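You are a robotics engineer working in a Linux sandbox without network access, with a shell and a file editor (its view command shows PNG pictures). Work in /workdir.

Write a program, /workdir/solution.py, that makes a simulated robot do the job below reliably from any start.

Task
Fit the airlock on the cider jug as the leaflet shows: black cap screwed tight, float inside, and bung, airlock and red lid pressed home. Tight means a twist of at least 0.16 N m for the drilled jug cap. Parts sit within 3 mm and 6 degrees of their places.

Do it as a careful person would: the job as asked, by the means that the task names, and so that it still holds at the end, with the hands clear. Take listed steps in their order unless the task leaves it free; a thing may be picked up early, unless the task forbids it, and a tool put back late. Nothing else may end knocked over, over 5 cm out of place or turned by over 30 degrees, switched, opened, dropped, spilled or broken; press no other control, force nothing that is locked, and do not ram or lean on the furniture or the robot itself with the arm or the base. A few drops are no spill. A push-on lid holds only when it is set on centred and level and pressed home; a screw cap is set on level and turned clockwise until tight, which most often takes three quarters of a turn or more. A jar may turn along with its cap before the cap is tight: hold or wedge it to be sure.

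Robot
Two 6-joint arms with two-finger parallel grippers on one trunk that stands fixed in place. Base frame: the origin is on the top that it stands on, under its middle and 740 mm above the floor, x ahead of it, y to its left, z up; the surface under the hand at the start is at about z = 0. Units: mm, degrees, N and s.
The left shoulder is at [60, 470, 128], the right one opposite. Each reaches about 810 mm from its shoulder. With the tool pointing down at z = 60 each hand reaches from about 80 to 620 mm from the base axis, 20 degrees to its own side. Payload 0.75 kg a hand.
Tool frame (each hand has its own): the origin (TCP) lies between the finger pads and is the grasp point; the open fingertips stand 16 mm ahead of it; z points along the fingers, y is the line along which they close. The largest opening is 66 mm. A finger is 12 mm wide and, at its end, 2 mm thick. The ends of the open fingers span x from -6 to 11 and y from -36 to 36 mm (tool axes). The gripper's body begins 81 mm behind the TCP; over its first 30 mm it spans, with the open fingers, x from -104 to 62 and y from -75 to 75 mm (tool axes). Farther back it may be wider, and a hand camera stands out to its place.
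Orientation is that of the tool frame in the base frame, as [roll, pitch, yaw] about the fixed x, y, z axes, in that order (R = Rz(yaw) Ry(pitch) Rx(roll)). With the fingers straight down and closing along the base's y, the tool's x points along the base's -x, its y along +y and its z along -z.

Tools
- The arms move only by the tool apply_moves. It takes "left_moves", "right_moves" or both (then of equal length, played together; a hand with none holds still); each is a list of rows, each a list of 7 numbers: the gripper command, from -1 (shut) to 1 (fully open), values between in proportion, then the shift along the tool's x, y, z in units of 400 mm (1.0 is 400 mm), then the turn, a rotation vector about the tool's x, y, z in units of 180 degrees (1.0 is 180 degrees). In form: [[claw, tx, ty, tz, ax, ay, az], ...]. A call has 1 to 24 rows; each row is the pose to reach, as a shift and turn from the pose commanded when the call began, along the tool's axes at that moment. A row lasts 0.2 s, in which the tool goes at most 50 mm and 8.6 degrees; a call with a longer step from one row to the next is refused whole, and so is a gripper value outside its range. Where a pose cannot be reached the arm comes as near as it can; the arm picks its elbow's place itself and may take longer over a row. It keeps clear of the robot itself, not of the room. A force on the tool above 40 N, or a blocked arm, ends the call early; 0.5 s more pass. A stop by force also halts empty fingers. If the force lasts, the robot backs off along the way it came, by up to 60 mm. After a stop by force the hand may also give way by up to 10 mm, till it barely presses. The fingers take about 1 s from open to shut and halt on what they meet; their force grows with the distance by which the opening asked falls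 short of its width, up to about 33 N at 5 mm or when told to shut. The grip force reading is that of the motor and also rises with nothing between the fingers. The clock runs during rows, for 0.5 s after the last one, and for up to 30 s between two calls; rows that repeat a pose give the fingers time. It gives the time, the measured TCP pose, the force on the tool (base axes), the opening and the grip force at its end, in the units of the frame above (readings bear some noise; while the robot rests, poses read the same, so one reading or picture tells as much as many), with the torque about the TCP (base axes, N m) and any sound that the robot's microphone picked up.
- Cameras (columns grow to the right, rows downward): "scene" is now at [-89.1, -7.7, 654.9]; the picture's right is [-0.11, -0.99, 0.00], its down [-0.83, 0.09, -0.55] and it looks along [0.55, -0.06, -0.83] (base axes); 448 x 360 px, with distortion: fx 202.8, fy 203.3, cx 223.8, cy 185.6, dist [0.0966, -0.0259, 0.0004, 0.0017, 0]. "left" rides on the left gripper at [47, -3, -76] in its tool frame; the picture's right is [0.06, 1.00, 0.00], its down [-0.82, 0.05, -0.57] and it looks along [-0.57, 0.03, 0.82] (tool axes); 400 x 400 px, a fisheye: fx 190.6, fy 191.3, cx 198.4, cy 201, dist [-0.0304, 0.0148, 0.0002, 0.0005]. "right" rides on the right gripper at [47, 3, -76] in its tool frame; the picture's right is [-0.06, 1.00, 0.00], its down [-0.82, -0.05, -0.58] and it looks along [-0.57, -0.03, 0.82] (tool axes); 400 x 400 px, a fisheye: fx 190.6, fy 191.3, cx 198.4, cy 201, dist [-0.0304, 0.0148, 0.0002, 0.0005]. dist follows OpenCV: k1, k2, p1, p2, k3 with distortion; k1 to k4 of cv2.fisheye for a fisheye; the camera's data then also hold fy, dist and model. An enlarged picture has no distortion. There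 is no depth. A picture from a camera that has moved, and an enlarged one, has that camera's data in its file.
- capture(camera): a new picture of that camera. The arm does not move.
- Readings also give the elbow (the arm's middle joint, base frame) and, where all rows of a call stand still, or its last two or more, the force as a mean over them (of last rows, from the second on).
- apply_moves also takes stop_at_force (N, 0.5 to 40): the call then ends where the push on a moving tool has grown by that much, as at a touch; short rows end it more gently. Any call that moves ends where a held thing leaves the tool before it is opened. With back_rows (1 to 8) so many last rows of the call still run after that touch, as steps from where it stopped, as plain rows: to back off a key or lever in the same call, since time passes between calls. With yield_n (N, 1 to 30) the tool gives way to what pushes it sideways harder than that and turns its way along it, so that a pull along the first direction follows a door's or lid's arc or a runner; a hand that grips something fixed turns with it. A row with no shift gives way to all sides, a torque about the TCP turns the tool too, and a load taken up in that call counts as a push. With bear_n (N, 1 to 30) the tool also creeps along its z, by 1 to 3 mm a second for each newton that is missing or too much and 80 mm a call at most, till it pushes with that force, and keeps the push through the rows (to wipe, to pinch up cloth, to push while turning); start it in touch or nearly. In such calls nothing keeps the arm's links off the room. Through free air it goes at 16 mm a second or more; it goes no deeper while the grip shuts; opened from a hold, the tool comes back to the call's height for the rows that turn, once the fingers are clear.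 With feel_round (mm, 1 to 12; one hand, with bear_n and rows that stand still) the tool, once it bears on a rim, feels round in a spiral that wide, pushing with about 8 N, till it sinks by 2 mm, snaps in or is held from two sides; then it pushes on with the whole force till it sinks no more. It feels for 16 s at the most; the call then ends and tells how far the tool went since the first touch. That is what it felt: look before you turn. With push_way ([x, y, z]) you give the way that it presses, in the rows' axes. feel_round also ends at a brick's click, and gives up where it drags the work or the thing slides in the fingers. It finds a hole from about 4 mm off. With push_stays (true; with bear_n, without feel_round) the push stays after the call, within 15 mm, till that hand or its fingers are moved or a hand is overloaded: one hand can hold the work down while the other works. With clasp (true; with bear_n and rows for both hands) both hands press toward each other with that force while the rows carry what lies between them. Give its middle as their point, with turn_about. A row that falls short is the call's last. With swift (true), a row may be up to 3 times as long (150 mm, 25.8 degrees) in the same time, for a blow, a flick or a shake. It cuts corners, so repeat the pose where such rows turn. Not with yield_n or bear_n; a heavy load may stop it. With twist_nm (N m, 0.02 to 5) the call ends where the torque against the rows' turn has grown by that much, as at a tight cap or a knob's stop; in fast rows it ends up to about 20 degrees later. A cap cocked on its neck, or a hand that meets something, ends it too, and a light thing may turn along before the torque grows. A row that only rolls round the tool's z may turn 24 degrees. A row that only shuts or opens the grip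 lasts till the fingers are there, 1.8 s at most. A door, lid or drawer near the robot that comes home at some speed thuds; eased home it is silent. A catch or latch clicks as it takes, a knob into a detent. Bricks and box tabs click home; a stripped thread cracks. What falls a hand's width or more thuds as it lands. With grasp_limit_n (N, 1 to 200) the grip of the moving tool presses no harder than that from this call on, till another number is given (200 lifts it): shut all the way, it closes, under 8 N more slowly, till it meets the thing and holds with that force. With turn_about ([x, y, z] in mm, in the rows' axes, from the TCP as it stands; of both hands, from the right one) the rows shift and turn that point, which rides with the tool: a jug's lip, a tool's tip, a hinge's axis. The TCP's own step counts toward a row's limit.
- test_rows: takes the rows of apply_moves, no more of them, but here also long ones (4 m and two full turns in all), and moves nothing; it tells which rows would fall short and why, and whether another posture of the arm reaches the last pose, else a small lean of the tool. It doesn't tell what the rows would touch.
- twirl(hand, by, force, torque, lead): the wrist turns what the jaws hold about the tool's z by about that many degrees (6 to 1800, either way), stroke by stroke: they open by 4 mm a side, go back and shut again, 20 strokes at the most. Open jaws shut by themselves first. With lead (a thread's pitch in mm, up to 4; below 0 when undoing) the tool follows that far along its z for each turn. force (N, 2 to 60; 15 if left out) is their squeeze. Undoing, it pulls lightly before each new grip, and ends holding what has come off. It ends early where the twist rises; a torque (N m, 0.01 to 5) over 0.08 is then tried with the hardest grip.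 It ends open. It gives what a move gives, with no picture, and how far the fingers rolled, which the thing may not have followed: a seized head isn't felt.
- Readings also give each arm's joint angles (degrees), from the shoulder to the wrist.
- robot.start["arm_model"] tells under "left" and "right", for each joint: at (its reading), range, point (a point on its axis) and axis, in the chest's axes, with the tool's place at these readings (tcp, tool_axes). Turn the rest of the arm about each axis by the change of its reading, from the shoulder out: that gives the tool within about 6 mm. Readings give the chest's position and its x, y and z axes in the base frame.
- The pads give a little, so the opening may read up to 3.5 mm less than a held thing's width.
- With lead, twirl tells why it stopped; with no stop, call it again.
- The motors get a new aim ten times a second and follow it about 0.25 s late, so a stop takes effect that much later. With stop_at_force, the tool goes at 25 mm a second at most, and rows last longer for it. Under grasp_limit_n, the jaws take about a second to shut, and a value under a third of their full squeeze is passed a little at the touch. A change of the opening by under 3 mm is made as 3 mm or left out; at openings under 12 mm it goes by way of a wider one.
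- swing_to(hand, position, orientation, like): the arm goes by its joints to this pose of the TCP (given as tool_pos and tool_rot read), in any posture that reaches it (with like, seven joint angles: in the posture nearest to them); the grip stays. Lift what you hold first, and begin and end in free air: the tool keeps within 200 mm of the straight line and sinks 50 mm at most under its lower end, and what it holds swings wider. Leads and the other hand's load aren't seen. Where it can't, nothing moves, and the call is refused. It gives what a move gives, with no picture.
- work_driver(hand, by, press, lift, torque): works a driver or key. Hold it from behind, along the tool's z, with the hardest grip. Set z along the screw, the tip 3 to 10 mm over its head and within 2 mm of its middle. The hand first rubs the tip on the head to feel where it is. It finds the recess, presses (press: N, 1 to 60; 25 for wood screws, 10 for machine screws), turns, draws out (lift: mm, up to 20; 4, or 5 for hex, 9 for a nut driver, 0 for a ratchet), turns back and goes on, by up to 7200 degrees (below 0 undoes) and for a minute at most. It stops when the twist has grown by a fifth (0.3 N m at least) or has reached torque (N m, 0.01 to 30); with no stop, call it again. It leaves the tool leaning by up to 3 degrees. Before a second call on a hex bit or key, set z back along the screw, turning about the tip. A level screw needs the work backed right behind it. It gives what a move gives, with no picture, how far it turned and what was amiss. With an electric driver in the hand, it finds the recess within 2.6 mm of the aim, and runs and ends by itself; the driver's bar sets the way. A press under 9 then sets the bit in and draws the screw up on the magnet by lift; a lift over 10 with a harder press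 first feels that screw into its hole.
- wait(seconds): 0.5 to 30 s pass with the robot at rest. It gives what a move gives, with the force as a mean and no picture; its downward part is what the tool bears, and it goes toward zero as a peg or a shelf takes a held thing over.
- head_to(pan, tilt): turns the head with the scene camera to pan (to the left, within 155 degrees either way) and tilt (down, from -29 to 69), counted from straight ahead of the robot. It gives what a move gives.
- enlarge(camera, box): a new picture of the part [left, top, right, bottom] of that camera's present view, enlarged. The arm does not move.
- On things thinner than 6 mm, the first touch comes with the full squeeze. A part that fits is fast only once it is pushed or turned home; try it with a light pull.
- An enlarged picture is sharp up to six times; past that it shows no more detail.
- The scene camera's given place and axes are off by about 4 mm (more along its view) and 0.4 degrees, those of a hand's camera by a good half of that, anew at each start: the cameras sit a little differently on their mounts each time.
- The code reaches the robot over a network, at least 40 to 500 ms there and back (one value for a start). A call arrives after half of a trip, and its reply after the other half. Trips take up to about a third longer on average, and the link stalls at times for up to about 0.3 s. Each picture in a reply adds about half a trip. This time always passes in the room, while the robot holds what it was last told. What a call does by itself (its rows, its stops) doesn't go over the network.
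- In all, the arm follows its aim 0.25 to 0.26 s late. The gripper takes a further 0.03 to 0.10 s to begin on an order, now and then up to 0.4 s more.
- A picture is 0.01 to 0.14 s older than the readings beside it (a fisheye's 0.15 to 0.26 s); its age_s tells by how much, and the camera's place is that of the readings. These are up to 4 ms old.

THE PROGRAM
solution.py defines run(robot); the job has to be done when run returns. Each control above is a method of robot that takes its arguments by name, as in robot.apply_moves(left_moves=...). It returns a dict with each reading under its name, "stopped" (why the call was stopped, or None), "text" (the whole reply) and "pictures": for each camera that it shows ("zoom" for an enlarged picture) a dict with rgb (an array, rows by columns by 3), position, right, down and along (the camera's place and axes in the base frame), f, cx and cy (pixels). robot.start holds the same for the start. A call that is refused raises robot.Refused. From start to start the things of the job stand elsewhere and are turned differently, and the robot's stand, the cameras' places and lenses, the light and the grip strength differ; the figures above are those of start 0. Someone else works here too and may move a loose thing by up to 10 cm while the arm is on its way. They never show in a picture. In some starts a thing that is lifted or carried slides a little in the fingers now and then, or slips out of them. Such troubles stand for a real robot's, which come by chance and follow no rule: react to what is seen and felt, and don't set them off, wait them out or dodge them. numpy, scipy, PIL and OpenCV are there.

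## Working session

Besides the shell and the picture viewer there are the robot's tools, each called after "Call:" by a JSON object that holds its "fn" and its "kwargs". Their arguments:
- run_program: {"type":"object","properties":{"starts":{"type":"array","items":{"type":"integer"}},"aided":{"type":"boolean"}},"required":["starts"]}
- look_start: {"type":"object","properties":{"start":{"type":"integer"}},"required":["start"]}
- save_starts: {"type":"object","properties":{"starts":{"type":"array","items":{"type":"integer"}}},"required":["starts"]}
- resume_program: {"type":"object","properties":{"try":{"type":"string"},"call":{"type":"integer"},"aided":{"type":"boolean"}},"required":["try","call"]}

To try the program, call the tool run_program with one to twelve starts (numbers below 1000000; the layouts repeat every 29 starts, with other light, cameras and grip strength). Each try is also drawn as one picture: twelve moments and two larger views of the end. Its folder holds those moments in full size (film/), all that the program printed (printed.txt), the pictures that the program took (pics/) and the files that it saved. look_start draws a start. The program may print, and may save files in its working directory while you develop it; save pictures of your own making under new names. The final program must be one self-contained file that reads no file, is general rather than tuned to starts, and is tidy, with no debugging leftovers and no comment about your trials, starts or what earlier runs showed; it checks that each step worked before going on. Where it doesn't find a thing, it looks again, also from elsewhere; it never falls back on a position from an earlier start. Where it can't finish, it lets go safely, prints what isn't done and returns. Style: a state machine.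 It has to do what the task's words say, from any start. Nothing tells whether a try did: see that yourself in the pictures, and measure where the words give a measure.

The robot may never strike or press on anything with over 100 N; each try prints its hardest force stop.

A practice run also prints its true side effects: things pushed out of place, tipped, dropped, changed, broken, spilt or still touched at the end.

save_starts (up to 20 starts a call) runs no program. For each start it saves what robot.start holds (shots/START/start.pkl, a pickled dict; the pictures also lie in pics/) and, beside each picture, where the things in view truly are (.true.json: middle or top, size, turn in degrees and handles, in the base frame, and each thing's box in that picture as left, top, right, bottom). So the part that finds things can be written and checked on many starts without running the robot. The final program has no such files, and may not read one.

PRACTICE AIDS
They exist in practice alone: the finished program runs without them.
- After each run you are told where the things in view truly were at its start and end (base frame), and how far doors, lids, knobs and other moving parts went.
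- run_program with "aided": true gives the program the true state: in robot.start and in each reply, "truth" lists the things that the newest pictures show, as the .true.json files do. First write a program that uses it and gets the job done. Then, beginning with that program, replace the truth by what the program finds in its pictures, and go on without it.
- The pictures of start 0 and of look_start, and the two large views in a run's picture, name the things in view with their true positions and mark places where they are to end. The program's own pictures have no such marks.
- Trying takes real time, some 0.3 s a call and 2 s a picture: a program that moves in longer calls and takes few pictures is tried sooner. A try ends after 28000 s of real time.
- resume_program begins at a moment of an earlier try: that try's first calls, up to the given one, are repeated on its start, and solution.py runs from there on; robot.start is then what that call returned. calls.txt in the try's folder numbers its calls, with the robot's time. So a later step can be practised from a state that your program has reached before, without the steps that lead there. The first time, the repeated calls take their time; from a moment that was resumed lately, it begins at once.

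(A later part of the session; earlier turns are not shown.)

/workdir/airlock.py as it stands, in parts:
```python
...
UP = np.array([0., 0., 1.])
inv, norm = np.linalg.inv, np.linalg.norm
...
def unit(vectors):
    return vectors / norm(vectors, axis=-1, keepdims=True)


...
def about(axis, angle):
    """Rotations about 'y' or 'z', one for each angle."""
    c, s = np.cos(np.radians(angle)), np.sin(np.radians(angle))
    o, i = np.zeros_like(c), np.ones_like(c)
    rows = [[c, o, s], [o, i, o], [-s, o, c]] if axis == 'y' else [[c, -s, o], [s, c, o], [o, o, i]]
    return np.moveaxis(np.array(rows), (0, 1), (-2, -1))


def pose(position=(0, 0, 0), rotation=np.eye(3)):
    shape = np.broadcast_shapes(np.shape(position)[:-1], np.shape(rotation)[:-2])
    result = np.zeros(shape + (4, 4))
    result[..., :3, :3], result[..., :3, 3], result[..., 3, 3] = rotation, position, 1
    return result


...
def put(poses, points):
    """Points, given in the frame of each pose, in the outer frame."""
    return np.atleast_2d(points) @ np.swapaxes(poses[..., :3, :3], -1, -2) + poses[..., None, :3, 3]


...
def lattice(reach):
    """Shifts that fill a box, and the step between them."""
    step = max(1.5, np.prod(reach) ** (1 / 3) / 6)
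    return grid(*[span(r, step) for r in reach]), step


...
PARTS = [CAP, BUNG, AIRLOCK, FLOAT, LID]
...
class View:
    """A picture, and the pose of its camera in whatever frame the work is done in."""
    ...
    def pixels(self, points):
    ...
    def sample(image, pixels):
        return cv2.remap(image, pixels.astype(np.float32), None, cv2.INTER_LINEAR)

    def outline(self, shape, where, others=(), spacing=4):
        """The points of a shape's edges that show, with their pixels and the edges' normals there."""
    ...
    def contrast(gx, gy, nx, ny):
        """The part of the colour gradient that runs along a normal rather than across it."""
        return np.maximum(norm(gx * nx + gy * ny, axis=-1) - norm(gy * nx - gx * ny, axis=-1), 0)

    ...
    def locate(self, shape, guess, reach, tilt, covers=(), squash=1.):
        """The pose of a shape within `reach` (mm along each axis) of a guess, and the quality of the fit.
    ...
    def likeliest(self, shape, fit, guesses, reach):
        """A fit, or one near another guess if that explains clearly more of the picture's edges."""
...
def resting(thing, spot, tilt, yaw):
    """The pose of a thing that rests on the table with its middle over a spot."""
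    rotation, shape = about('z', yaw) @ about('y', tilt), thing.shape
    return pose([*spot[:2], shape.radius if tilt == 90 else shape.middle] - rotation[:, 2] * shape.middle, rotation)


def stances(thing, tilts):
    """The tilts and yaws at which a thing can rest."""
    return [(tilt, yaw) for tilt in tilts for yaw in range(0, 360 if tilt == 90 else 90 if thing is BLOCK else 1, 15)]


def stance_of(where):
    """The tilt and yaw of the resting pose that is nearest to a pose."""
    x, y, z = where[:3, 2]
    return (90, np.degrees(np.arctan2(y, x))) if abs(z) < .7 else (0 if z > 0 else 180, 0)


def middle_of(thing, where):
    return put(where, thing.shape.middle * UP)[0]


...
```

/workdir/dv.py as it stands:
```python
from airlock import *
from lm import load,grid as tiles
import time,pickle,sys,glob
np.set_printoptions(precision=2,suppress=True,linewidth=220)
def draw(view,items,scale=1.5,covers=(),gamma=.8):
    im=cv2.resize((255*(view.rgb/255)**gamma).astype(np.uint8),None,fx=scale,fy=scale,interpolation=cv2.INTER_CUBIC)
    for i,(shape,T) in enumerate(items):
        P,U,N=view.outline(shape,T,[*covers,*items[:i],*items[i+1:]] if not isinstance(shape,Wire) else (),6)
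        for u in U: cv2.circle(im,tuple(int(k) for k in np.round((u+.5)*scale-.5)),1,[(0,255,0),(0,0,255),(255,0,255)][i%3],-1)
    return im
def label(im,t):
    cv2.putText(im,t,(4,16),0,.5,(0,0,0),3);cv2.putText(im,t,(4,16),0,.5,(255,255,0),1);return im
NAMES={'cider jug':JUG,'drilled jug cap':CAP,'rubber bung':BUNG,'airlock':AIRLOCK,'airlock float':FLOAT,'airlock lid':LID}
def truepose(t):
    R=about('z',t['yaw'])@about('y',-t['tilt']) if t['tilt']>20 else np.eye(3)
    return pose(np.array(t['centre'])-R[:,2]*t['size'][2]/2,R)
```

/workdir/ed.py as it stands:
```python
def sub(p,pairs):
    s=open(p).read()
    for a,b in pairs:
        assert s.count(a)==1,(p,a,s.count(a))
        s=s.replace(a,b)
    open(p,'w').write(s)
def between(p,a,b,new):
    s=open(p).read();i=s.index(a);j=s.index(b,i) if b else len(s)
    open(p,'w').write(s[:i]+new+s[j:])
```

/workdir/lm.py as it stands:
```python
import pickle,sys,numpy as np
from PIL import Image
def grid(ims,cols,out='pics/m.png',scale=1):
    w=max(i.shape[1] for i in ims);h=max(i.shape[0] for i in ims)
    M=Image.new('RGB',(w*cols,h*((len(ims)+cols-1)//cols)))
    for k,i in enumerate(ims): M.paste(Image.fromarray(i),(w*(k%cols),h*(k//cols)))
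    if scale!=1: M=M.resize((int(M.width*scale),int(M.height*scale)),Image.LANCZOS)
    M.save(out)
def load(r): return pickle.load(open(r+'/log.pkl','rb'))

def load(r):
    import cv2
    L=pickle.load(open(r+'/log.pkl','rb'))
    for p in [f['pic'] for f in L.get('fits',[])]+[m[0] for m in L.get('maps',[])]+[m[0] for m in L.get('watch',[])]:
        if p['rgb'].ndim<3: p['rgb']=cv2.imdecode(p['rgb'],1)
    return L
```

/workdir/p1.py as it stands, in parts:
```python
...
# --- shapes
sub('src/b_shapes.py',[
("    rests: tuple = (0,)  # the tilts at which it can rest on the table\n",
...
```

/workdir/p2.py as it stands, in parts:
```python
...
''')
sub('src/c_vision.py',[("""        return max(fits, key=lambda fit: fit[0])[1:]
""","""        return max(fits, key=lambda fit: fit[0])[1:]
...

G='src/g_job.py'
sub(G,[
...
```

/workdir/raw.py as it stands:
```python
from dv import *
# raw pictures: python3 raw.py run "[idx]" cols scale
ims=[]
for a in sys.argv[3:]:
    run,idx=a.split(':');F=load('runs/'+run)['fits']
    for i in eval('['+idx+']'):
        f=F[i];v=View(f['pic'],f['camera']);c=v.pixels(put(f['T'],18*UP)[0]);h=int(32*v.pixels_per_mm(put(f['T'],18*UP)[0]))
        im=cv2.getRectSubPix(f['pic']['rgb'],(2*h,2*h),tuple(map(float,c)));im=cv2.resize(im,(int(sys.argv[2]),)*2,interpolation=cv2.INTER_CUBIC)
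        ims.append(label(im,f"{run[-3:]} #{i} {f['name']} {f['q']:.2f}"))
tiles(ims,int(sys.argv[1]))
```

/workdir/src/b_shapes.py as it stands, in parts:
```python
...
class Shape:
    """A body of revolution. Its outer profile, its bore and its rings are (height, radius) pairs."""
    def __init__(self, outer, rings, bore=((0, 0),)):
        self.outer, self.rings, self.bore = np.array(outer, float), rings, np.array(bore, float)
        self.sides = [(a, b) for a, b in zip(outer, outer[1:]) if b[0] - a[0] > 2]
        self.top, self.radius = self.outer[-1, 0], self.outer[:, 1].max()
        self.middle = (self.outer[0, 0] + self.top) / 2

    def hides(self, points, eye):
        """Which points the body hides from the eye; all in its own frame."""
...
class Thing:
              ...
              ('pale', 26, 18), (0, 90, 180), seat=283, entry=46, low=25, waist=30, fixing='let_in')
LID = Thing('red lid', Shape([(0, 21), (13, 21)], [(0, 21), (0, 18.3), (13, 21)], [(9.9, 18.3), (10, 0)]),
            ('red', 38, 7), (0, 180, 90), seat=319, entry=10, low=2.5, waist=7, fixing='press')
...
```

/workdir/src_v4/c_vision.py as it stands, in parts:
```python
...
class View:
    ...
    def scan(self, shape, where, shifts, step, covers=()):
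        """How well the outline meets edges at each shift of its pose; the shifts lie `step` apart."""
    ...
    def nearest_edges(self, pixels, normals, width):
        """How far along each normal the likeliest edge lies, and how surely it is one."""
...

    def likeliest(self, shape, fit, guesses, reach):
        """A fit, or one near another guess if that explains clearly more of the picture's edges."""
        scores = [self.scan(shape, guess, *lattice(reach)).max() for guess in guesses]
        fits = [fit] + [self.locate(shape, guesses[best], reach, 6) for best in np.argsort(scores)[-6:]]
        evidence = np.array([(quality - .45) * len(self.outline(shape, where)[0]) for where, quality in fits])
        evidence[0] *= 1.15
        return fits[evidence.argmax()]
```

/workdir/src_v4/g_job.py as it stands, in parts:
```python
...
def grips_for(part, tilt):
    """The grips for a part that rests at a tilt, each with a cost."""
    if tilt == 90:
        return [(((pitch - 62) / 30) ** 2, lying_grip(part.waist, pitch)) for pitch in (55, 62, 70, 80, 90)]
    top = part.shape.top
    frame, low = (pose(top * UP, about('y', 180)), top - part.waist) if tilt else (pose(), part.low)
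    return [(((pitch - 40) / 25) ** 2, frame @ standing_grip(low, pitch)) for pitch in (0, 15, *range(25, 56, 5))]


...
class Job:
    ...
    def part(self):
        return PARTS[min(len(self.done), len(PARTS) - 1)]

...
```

View /workdir/pics/m.png

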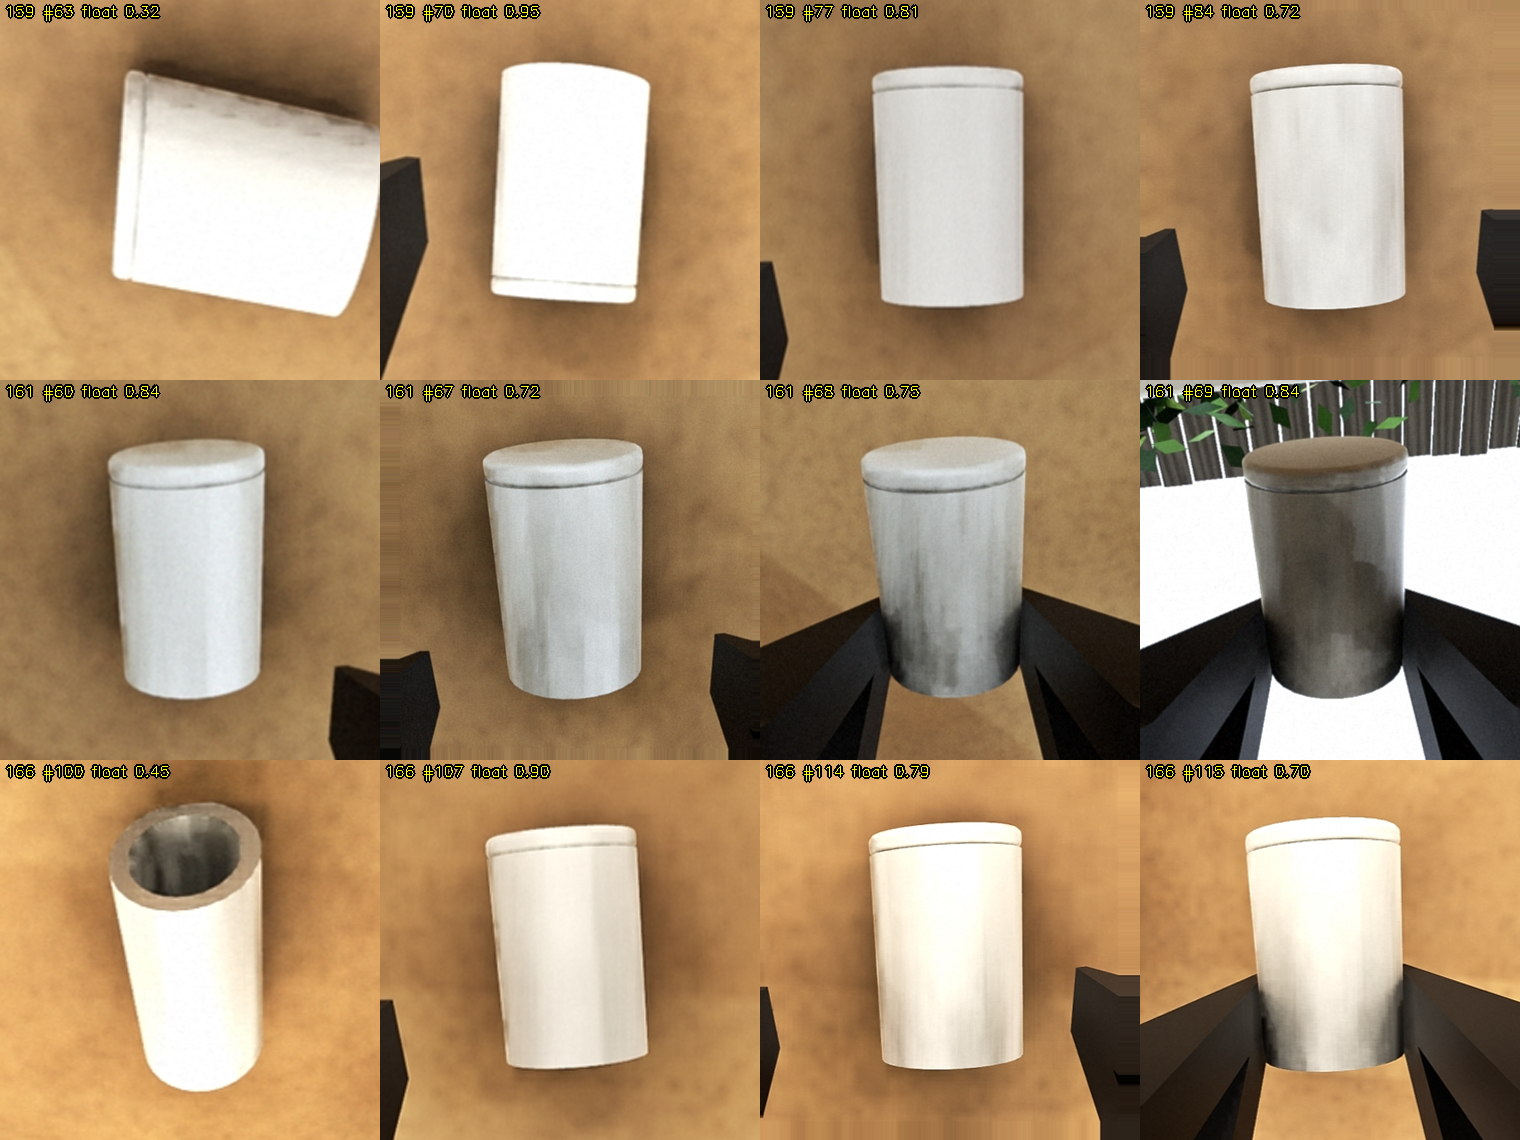

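```bash
cd /workdir && cat > t5.py <<'E'
from dv import *
TN={t.name:t for t in PARTS};INV={v.name:k for k,v in NAMES.items()}
def firsts(run,names):
    try: F=load(run)['fits']
    except Exception as e: return
    seen=set()
    for i,f in enumerate(F):
        if f['name'] in names and abs(f['reach'][0]-28)<.1 and f['n'] not in seen:
            seen.add(f['n']);yield i,f
if __name__=='__main__':
    ims=[]
    for run in sorted(r for p in sys.argv[2:] for r in glob.glob(f'runs/{p}*')):
        for i,f in firsts(run,sys.argv[1].split(',')):
            p=TN[f['name']];v=View(f['pic'],f['camera']);g=f['guess'];t=time.process_time()
            fit=v.locate(p.shape,g,f['reach'],f['tilt'])
            others=[resting(p,middle_of(p,g),*s) for s in stances(p,p.rests)]
            T,q=v.likeliest(p.shape,fit,others,f['reach']);t=time.process_time()-t
            fl=v.locate(p.shape,T@pose(p.shape.top*UP,about('y',180)),(3,3,3),3)
            ev=lambda T,q:(q-.45)*len(v.outline(p.shape,T)[0])
            tr=f['truth'].get(INV[p.name],{})
            print(run[5:],i,p.name,'guess',np.round(stance_of(g)),f'q {fit[1]:.2f} ev {ev(*fit):.0f}','->',np.round(stance_of(T)),f'q {q:.2f} ev {ev(T,q):.0f} flip q {fl[1]:.2f} ev {ev(*fl):.0f} true',tr.get('tilt'),f'{t:.1f}s','' if abs(stance_of(T)[0]-tr.get('tilt',0))<30 else 'WRONG',flush=True)
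            if tr.get('tilt',0)>20 or q<.7: ims.append(label(draw(v,[(p.shape,T)],.95),f'{run[-3:]} #{i} {q:.2f}'))
    if ims: tiles(ims,4)
E
python3 t5.py "float,red lid" 022 021 019
```

```text
021_start151 33 float guess [0 0] q 0.86 ev 79 -> [0 0] q 0.86 ev 79 flip q 0.69 ev 57 true 0 1.9s 
021_start151 43 red lid guess [0 0] q 0.94 ev 86 -> [0 0] q 0.94 ev 86 flip q 0.65 ev 52 true 0 1.8s 
021_start153 32 float guess [0 0] q 0.84 ev 77 -> [0 0] q 0.84 ev 77 flip q 0.67 ev 53 true 0 1.6s 
021_start153 42 red lid guess [0 0] q 0.99 ev 93 -> [0 0] q 0.99 ev 93 flip q 0.66 ev 56 true 0 1.9s 
021_start155 59 float guess [0 0] q 0.85 ev 86 -> [0 0] q 0.85 ev 86 flip q 0.66 ev 58 true 0 1.7s 
021_start155 69 red lid guess [0 0] q 0.95 ev 88 -> [0 0] q 0.95 ev 88 flip q 0.64 ev 52 true 0 1.7s 
021_start158 43 float guess [0 0] q 0.91 ev 86 -> [0 0] q 0.91 ev 86 flip q 0.68 ev 53 true 0 1.6s 
021_start158 53 red lid guess [0 0] q 0.97 ev 94 -> [0 0] q 0.97 ev 94 flip q 0.65 ev 53 true 0 1.7s 
022_start159 60 float guess [0 0] q 0.82 ev 71 -> [0 0] q 0.82 ev 71 flip q 0.66 ev 50 true 0 1.5s 
022_start159 63 float guess [0 0] q 0.30 ev -26 -> [ 90. -28.] q 0.85 ev 101 flip q 0.89 ev 75 true 89 1.1s 
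022_start159 70 float guess [ 90. 152.] q 0.90 ev 85 -> [ 90. -29.] q 0.85 ev 111 flip q 0.88 ev 82 true 89 1.1s 
022_start159 77 float guess [ 90. -29.] q 0.75 ev 54 -> [ 90. 149.] q 0.90 ev 82 flip q 0.76 ev 56 true 89 1.5s 
022_start161 57 float guess [0 0] q 0.90 ev 103 -> [0 0] q 0.90 ev 103 flip q 0.69 ev 67 true 0 1.5s 
022_start161 60 float guess [90. 45.] q 0.67 ev 58 -> [  90. -136.] q 0.90 ev 98 flip q 0.65 ev 54 true 89 1.8s 
022_start162 93 float guess [0 0] q 0.82 ev 73 -> [0 0] q 0.82 ev 73 flip q 0.68 ev 55 true 0 1.6s 
022_start162 96 float guess [0 0] q 0.87 ev 87 -> [0 0] q 0.87 ev 87 flip q 0.68 ev 58 true 0 1.6s 
022_start162 118 red lid guess [0 0] q 0.93 ev 85 -> [0 0] q 0.93 ev 85 flip q 0.64 ev 50 true 0 1.7s 
022_start162 120 red lid guess [0 0] q 0.94 ev 85 -> [0 0] q 0.94 ev 85 flip q 0.63 ev 48 true 0 1.7s 
022_start162 129 red lid guess [0 0] q 0.86 ev 71 -> [0 0] q 0.86 ev 71 flip q 0.75 ev 79 true 180 1.7s WRONG
022_start164 60 float guess [0 0] q 0.84 ev 78 -> [0 0] q 0.84 ev 78 flip q 0.69 ev 59 true 0 1.7s 
022_start164 63 float guess [0 0] q 0.84 ev 80 -> [0 0] q 0.84 ev 80 flip q 0.71 ev 64 true 0 1.8s 
022_start164 70 float guess [180   0] q 0.65 ev 47 -> [0 0] q 0.86 ev 77 flip q 0.67 ev 50 true 0 1.8s 
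022_start164 80 float guess [ 90. 150.] q 0.77 ev 61 -> [ 90. -29.] q 0.96 ev 143 flip q 0.77 ev 60 true 89 1.4s 
022_start164 87 float guess [ 90. -30.] q 0.88 ev 82 -> [ 90. 150.] q 0.81 ev 99 flip q 0.83 ev 74 true 89 1.3s 
022_start164 94 float guess [ 90. 150.] q 0.78 ev 61 -> [ 90. -29.] q 0.94 ev 137 flip q 0.77 ev 61 true 89 1.1s 
022_start164 114 float guess [  90. -105.] q 0.29 ev -29 -> [90. 92.] q 0.65 ev 54 flip q 0.51 ev 11 true 180 2.1s WRONG
022_start164 121 float guess [180   0] q 0.29 ev -38 -> [ 90. -93.] q 0.41 ev -7 flip q 0.38 ev -16 true 180 2.0s WRONG
022_start165 86 float guess [0 0] q 0.85 ev 85 -> [0 0] q 0.85 ev 85 flip q 0.69 ev 61 true 0 1.7s 
022_start165 89 float guess [0 0] q 0.87 ev 87 -> [0 0] q 0.87 ev 87 flip q 0.68 ev 57 true 0 1.7s 
022_start165 105 red lid guess [0 0] q 0.94 ev 94 -> [0 0] q 0.94 ev 94 flip q 0.64 ev 56 true 0 1.9s 
022_start165 108 red lid guess [0 0] q 0.97 ev 92 -> [0 0] q 0.97 ev 92 flip q 0.64 ev 52 true 0 1.8s 
022_start166 97 float guess [0 0] q 0.85 ev 75 -> [0 0] q 0.85 ev 75 flip q 0.69 ev 54 true 0 1.6s 
022_start166 100 float guess [0 0] q 0.39 ev -11 -> [90.  8.] q 0.85 ev 87 flip q 0.82 ev 65 true 89 1.3s 
022_start166 107 float guess [  90. -172.] q 0.76 ev 57 -> [90.  8.] q 0.91 ev 85 flip q 0.77 ev 59 true 89 1.0s 
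```

View /workdir/pics/m.png

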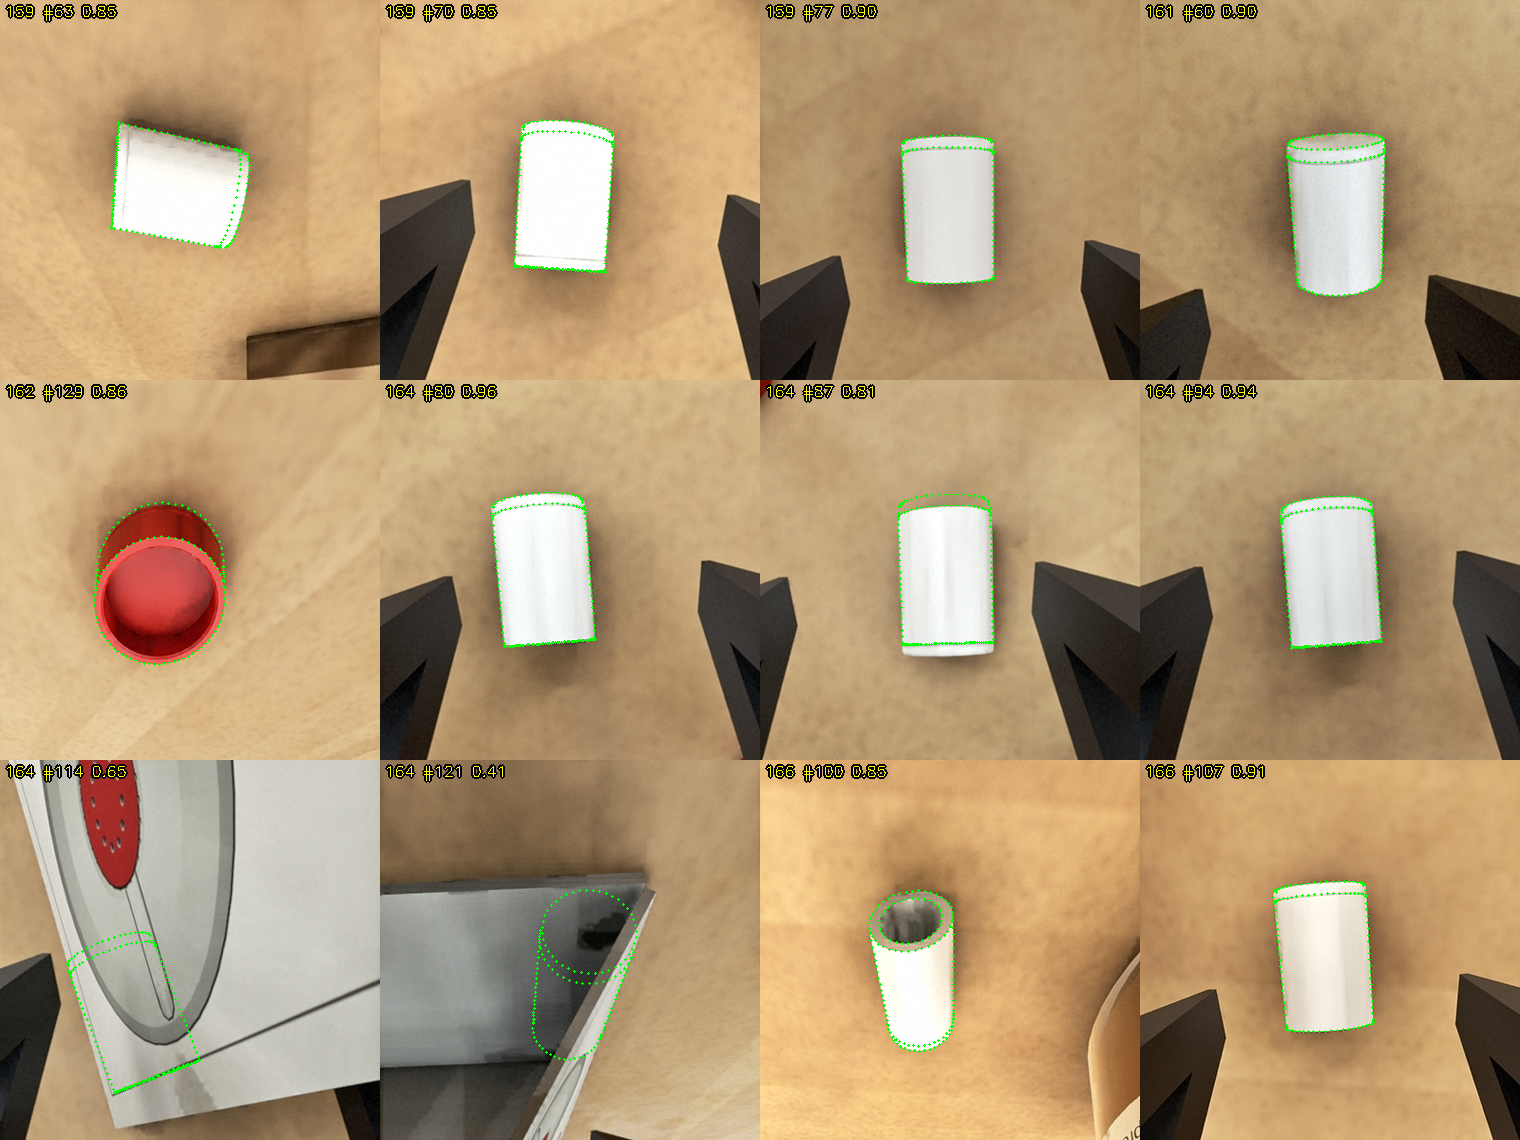

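```bash
cd /workdir && cat > t6.py <<'E'
from dv import *
F=load('runs/022_start162')['fits']
def prof(f,T,z,rs,cond=None):
    v=View(f['pic'],f['camera']);a=np.linspace(0,2*np.pi,90,endpoint=False);out=[]
    for r in rs:
        P=np.c_[r*np.cos(a),r*np.sin(a),z+0*a];t=np.c_[-np.sin(a),np.cos(a),0*a]
        px=v.pixels(put(T,P));al=unit(v.pixels(put(T,P+.1*t))-px);n=al[:,::-1]*[-1,1]
        e=v.contrast(*[v.sample(g,px[None]) for g in v.gradient],*n.T[:,None,:,None])
        out.append(np.median(e))
    return np.array(out)
for i in (129,136):
    f=F[i];v=View(f['pic'],f['camera']);T=f['T']@pose(13*UP,about('y',180))
    rs=np.arange(17,22.1,.25);print(i,dict(zip(rs.tolist(),(prof(f,T,0,rs)*1000).round().tolist())))
E
python3 t6.py; python3 raw.py 4 380 022_start162:118,119,120,128,129,136,137,138
```

```text
129 {17.0: 67.0, 17.25: 99.0, 17.5: 128.0, 17.75: 170.0, 18.0: 151.0, 18.25: 116.0, 18.5: 108.0, 18.75: 135.0, 19.0: 156.0, 19.25: 109.0, 19.5: 48.0, 19.75: 13.0, 20.0: 15.0, 20.25: 32.0, 20.5: 63.0, 20.75: 136.0, 21.0: 156.0, 21.25: 133.0, 21.5: 79.0, 21.75: 41.0, 22.0: 21.0}
136 {17.0: 24.0, 17.25: 26.0, 17.5: 32.0, 17.75: 15.0, 18.0: 9.0, 18.25: 7.0, 18.5: 42.0, 18.75: 102.0, 19.0: 149.0, 19.25: 80.0, 19.5: 7.0, 19.75: 1.0, 20.0: 2.0, 20.25: 4.0, 20.5: 16.0, 20.75: 99.0, 21.0: 150.0, 21.25: 106.0, 21.5: 29.0, 21.75: 8.0, 22.0: 3.0}
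```

View /workdir/pics/m.png

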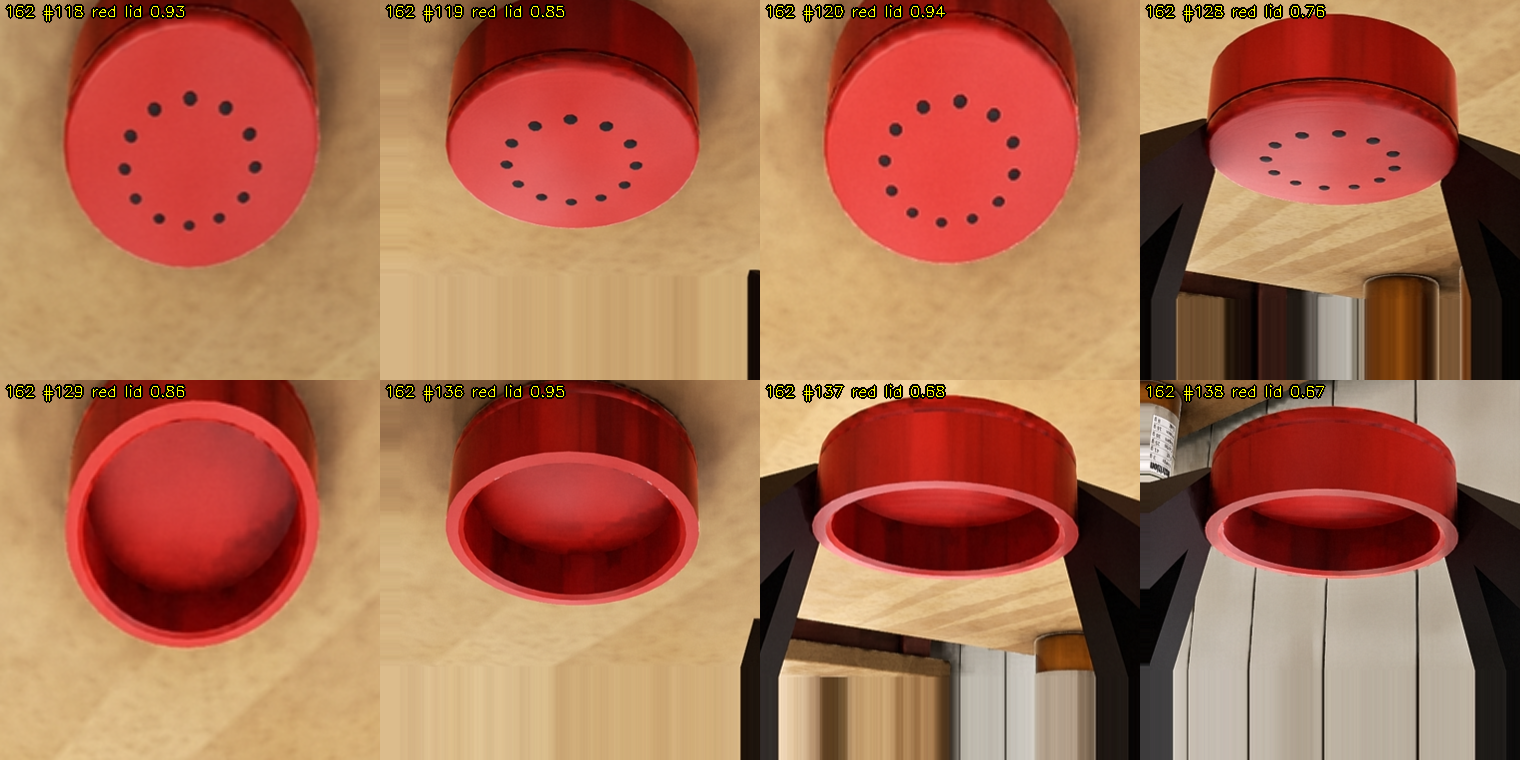

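```bash
cd /workdir && python3 - <<'E'
from ed import *
sub('src/b_shapes.py',[
("""LID = Thing('red lid', Shape([(0, 21), (13, 21)], [(0, 21), (0, 18.3), (13, 21)], [(9.9, 18.3), (10, 0)]),""",
 """LID = Thing('red lid', Shape([(0, 21), (12, 21), (13, 20.3)], [(0, 21), (0, 19), (10, 21), (12.7, 20.6)], [(9.9, 19), (10, 0)]),"""),
])
between('src/c_vision.py',"    def likeliest(",None,'''    def evidence(self, shape, where):
        """The length of a shape's outline that lies on edges, against the length that doesn't."""
        _, pixels, normals = self.outline(shape, where)
        offset, sure = self.nearest_edges(pixels, normals, 1)
        crowd = np.maximum(1 - norm(pixels[:, None] - pixels, axis=-1) / 4, 0).sum(1)
        return ((sure * (np.abs(offset) < 1.5) - .4) / crowd).sum()

    def likeliest(self, shape, fit, guesses, reach):
        """The best of a fit, of those near other guesses, and of the best of them turned end for end."""
        def best(fits):
            return max(fits, key=lambda fit: self.evidence(shape, fit[0]) if fit[1] else -np.inf)

        scores = [self.scan(shape, guess, *lattice(reach)).max() for guess in guesses]
        fit = best([fit] + [self.locate(shape, guesses[number], reach, 6) for number in np.argsort(scores)[-6:]])
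        return best([fit, *[self.locate(shape, fit[0] @ way, (5, 5, 5), 3) for way in (pose(), shape.flip)]])


''')
sub('src/b_shapes.py',[("""        self.middle = (self.outer[0, 0] + self.top) / 2
""","""        self.middle = (self.outer[0, 0] + self.top) / 2
        self.flip = pose(self.top * UP, about('y', 180))
""")])
sub('src/g_job.py',[("""    top = part.shape.top
    frame, low = (pose(top * UP, about('y', 180)), top - part.waist) if tilt else (pose(), part.low)
""","""    frame, low = (part.shape.flip, part.shape.top - part.waist) if tilt else (pose(), part.low)
""")])
sub('t5.py',[("ev=lambda T,q:(q-.45)*len(v.outline(p.shape,T)[0])","ev=lambda T,q:v.evidence(p.shape,T)")])
E
./build.sh; python3 t5.py "float,red lid" 022 021 | cut -c1-150
```

```text
021_start151 33 float guess [0 0] q 0.86 ev 68 -> [0 0] q 0.86 ev 68 flip q 0.69 ev 47 true 0 2.0s 
021_start151 43 red lid guess [0 0] q 0.93 ev 97 -> [0 0] q 0.93 ev 97 flip q 0.62 ev 56 true 0 2.3s 
021_start153 32 float guess [0 0] q 0.84 ev 65 -> [0 0] q 0.86 ev 66 flip q 0.68 ev 46 true 0 2.0s 
021_start153 42 red lid guess [0 0] q 0.93 ev 95 -> [0 0] q 0.93 ev 95 flip q 0.63 ev 53 true 0 2.4s 
021_start155 59 float guess [0 0] q 0.85 ev 82 -> [0 0] q 0.86 ev 86 flip q 0.66 ev 56 true 0 2.0s 
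021_start155 69 red lid guess [0 0] q 0.94 ev 100 -> [0 0] q 0.94 ev 100 flip q 0.62 ev 59 true 0 2.5s 
021_start158 43 float guess [0 0] q 0.91 ev 71 -> [0 0] q 0.93 ev 76 flip q 0.68 ev 44 true 0 1.9s 
021_start158 53 red lid guess [0 0] q 0.93 ev 96 -> [0 0] q 0.93 ev 97 flip q 0.60 ev 50 true 0 2.4s 
022_start159 60 float guess [0 0] q 0.82 ev 60 -> [0 0] q 0.86 ev 67 flip q 0.67 ev 43 true 0 1.9s 
022_start159 63 float guess [0 0] q 0.30 ev -18 -> [ 90. 152.] q 0.87 ev 68 flip q 0.86 ev 54 true 89 1.4s 
022_start159 70 float guess [ 90. 152.] q 0.90 ev 75 -> [ 90. 152.] q 0.90 ev 75 flip q 0.85 ev 57 true 89 1.3s 
022_start159 77 float guess [ 90. -29.] q 0.75 ev 54 -> [ 90. 149.] q 0.89 ev 74 flip q 0.76 ev 54 true 89 1.7s 
022_start161 57 float guess [0 0] q 0.90 ev 91 -> [0 0] q 0.90 ev 91 flip q 0.69 ev 63 true 0 2.0s 
022_start161 60 float guess [90. 45.] q 0.67 ev 60 -> [  90. -136.] q 0.90 ev 82 flip q 0.65 ev 56 true 89 2.1s 
022_start162 93 float guess [0 0] q 0.82 ev 61 -> [0 0] q 0.85 ev 65 flip q 0.69 ev 47 true 0 1.9s 
022_start162 96 float guess [0 0] q 0.87 ev 74 -> [0 0] q 0.87 ev 74 flip q 0.68 ev 49 true 0 1.9s 
022_start162 118 red lid guess [0 0] q 0.92 ev 98 -> [0 0] q 0.92 ev 98 flip q 0.57 ev 44 true 0 2.2s 
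022_start162 120 red lid guess [0 0] q 0.90 ev 94 -> [0 0] q 0.90 ev 94 flip q 0.59 ev 50 true 0 2.2s 
022_start162 129 red lid guess [0 0] q 0.65 ev 44 -> [180   0] q 0.79 ev 97 flip q 0.82 ev 75 true 180 2.2s 
022_start164 60 float guess [0 0] q 0.84 ev 66 -> [0 0] q 0.86 ev 69 flip q 0.69 ev 49 true 0 1.9s 
022_start164 63 float guess [0 0] q 0.84 ev 69 -> [0 0] q 0.84 ev 69 flip q 0.71 ev 56 true 0 1.9s 
022_start164 70 float guess [180   0] q 0.65 ev 45 -> [0 0] q 0.86 ev 65 flip q 0.67 ev 47 true 0 2.0s 
022_start164 80 float guess [ 90. 150.] q 0.77 ev 57 -> [ 90. -29.] q 0.97 ev 79 flip q 0.77 ev 57 true 89 1.5s 
022_start164 87 float guess [ 90. -30.] q 0.88 ev 76 -> [ 90. -30.] q 0.88 ev 76 flip q 0.80 ev 56 true 89 1.4s 
022_start164 94 float guess [ 90. 150.] q 0.78 ev 57 -> [ 90. -29.] q 0.94 ev 76 flip q 0.77 ev 57 true 89 1.1s 
022_start164 114 float guess [  90. -105.] q 0.29 ev -19 -> [ 90. -88.] q 0.51 ev 12 flip q 0.65 ev 9 true 180 2.5s WRONG
022_start164 121 float guess [180   0] q 0.29 ev -20 -> [ 90. -94.] q 0.44 ev -3 flip q 0.39 ev -9 true 180 2.3s WRONG
022_start165 86 float guess [0 0] q 0.85 ev 70 -> [0 0] q 0.86 ev 71 flip q 0.69 ev 50 true 0 2.1s 
022_start165 89 float guess [0 0] q 0.87 ev 72 -> [0 0] q 0.87 ev 72 flip q 0.68 ev 48 true 0 2.0s 
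022_start165 105 red lid guess [0 0] q 0.96 ev 113 -> [0 0] q 0.95 ev 114 flip q 0.62 ev 60 true 0 2.5s 
022_start165 108 red lid guess [0 0] q 0.93 ev 101 -> [0 0] q 0.93 ev 102 flip q 0.63 ev 58 true 0 2.4s 
022_start166 97 float guess [0 0] q 0.85 ev 63 -> [0 0] q 0.90 ev 71 flip q 0.69 ev 45 true 0 1.9s 
022_start166 100 float guess [0 0] q 0.39 ev 2 -> [90.  8.] q 0.85 ev 83 flip q 0.82 ev 58 true 89 1.5s 
022_start166 107 float guess [  90. -172.] q 0.76 ev 55 -> [90.  8.] q 0.91 ev 75 flip q 0.77 ev 56 true 89 1.2s 
```

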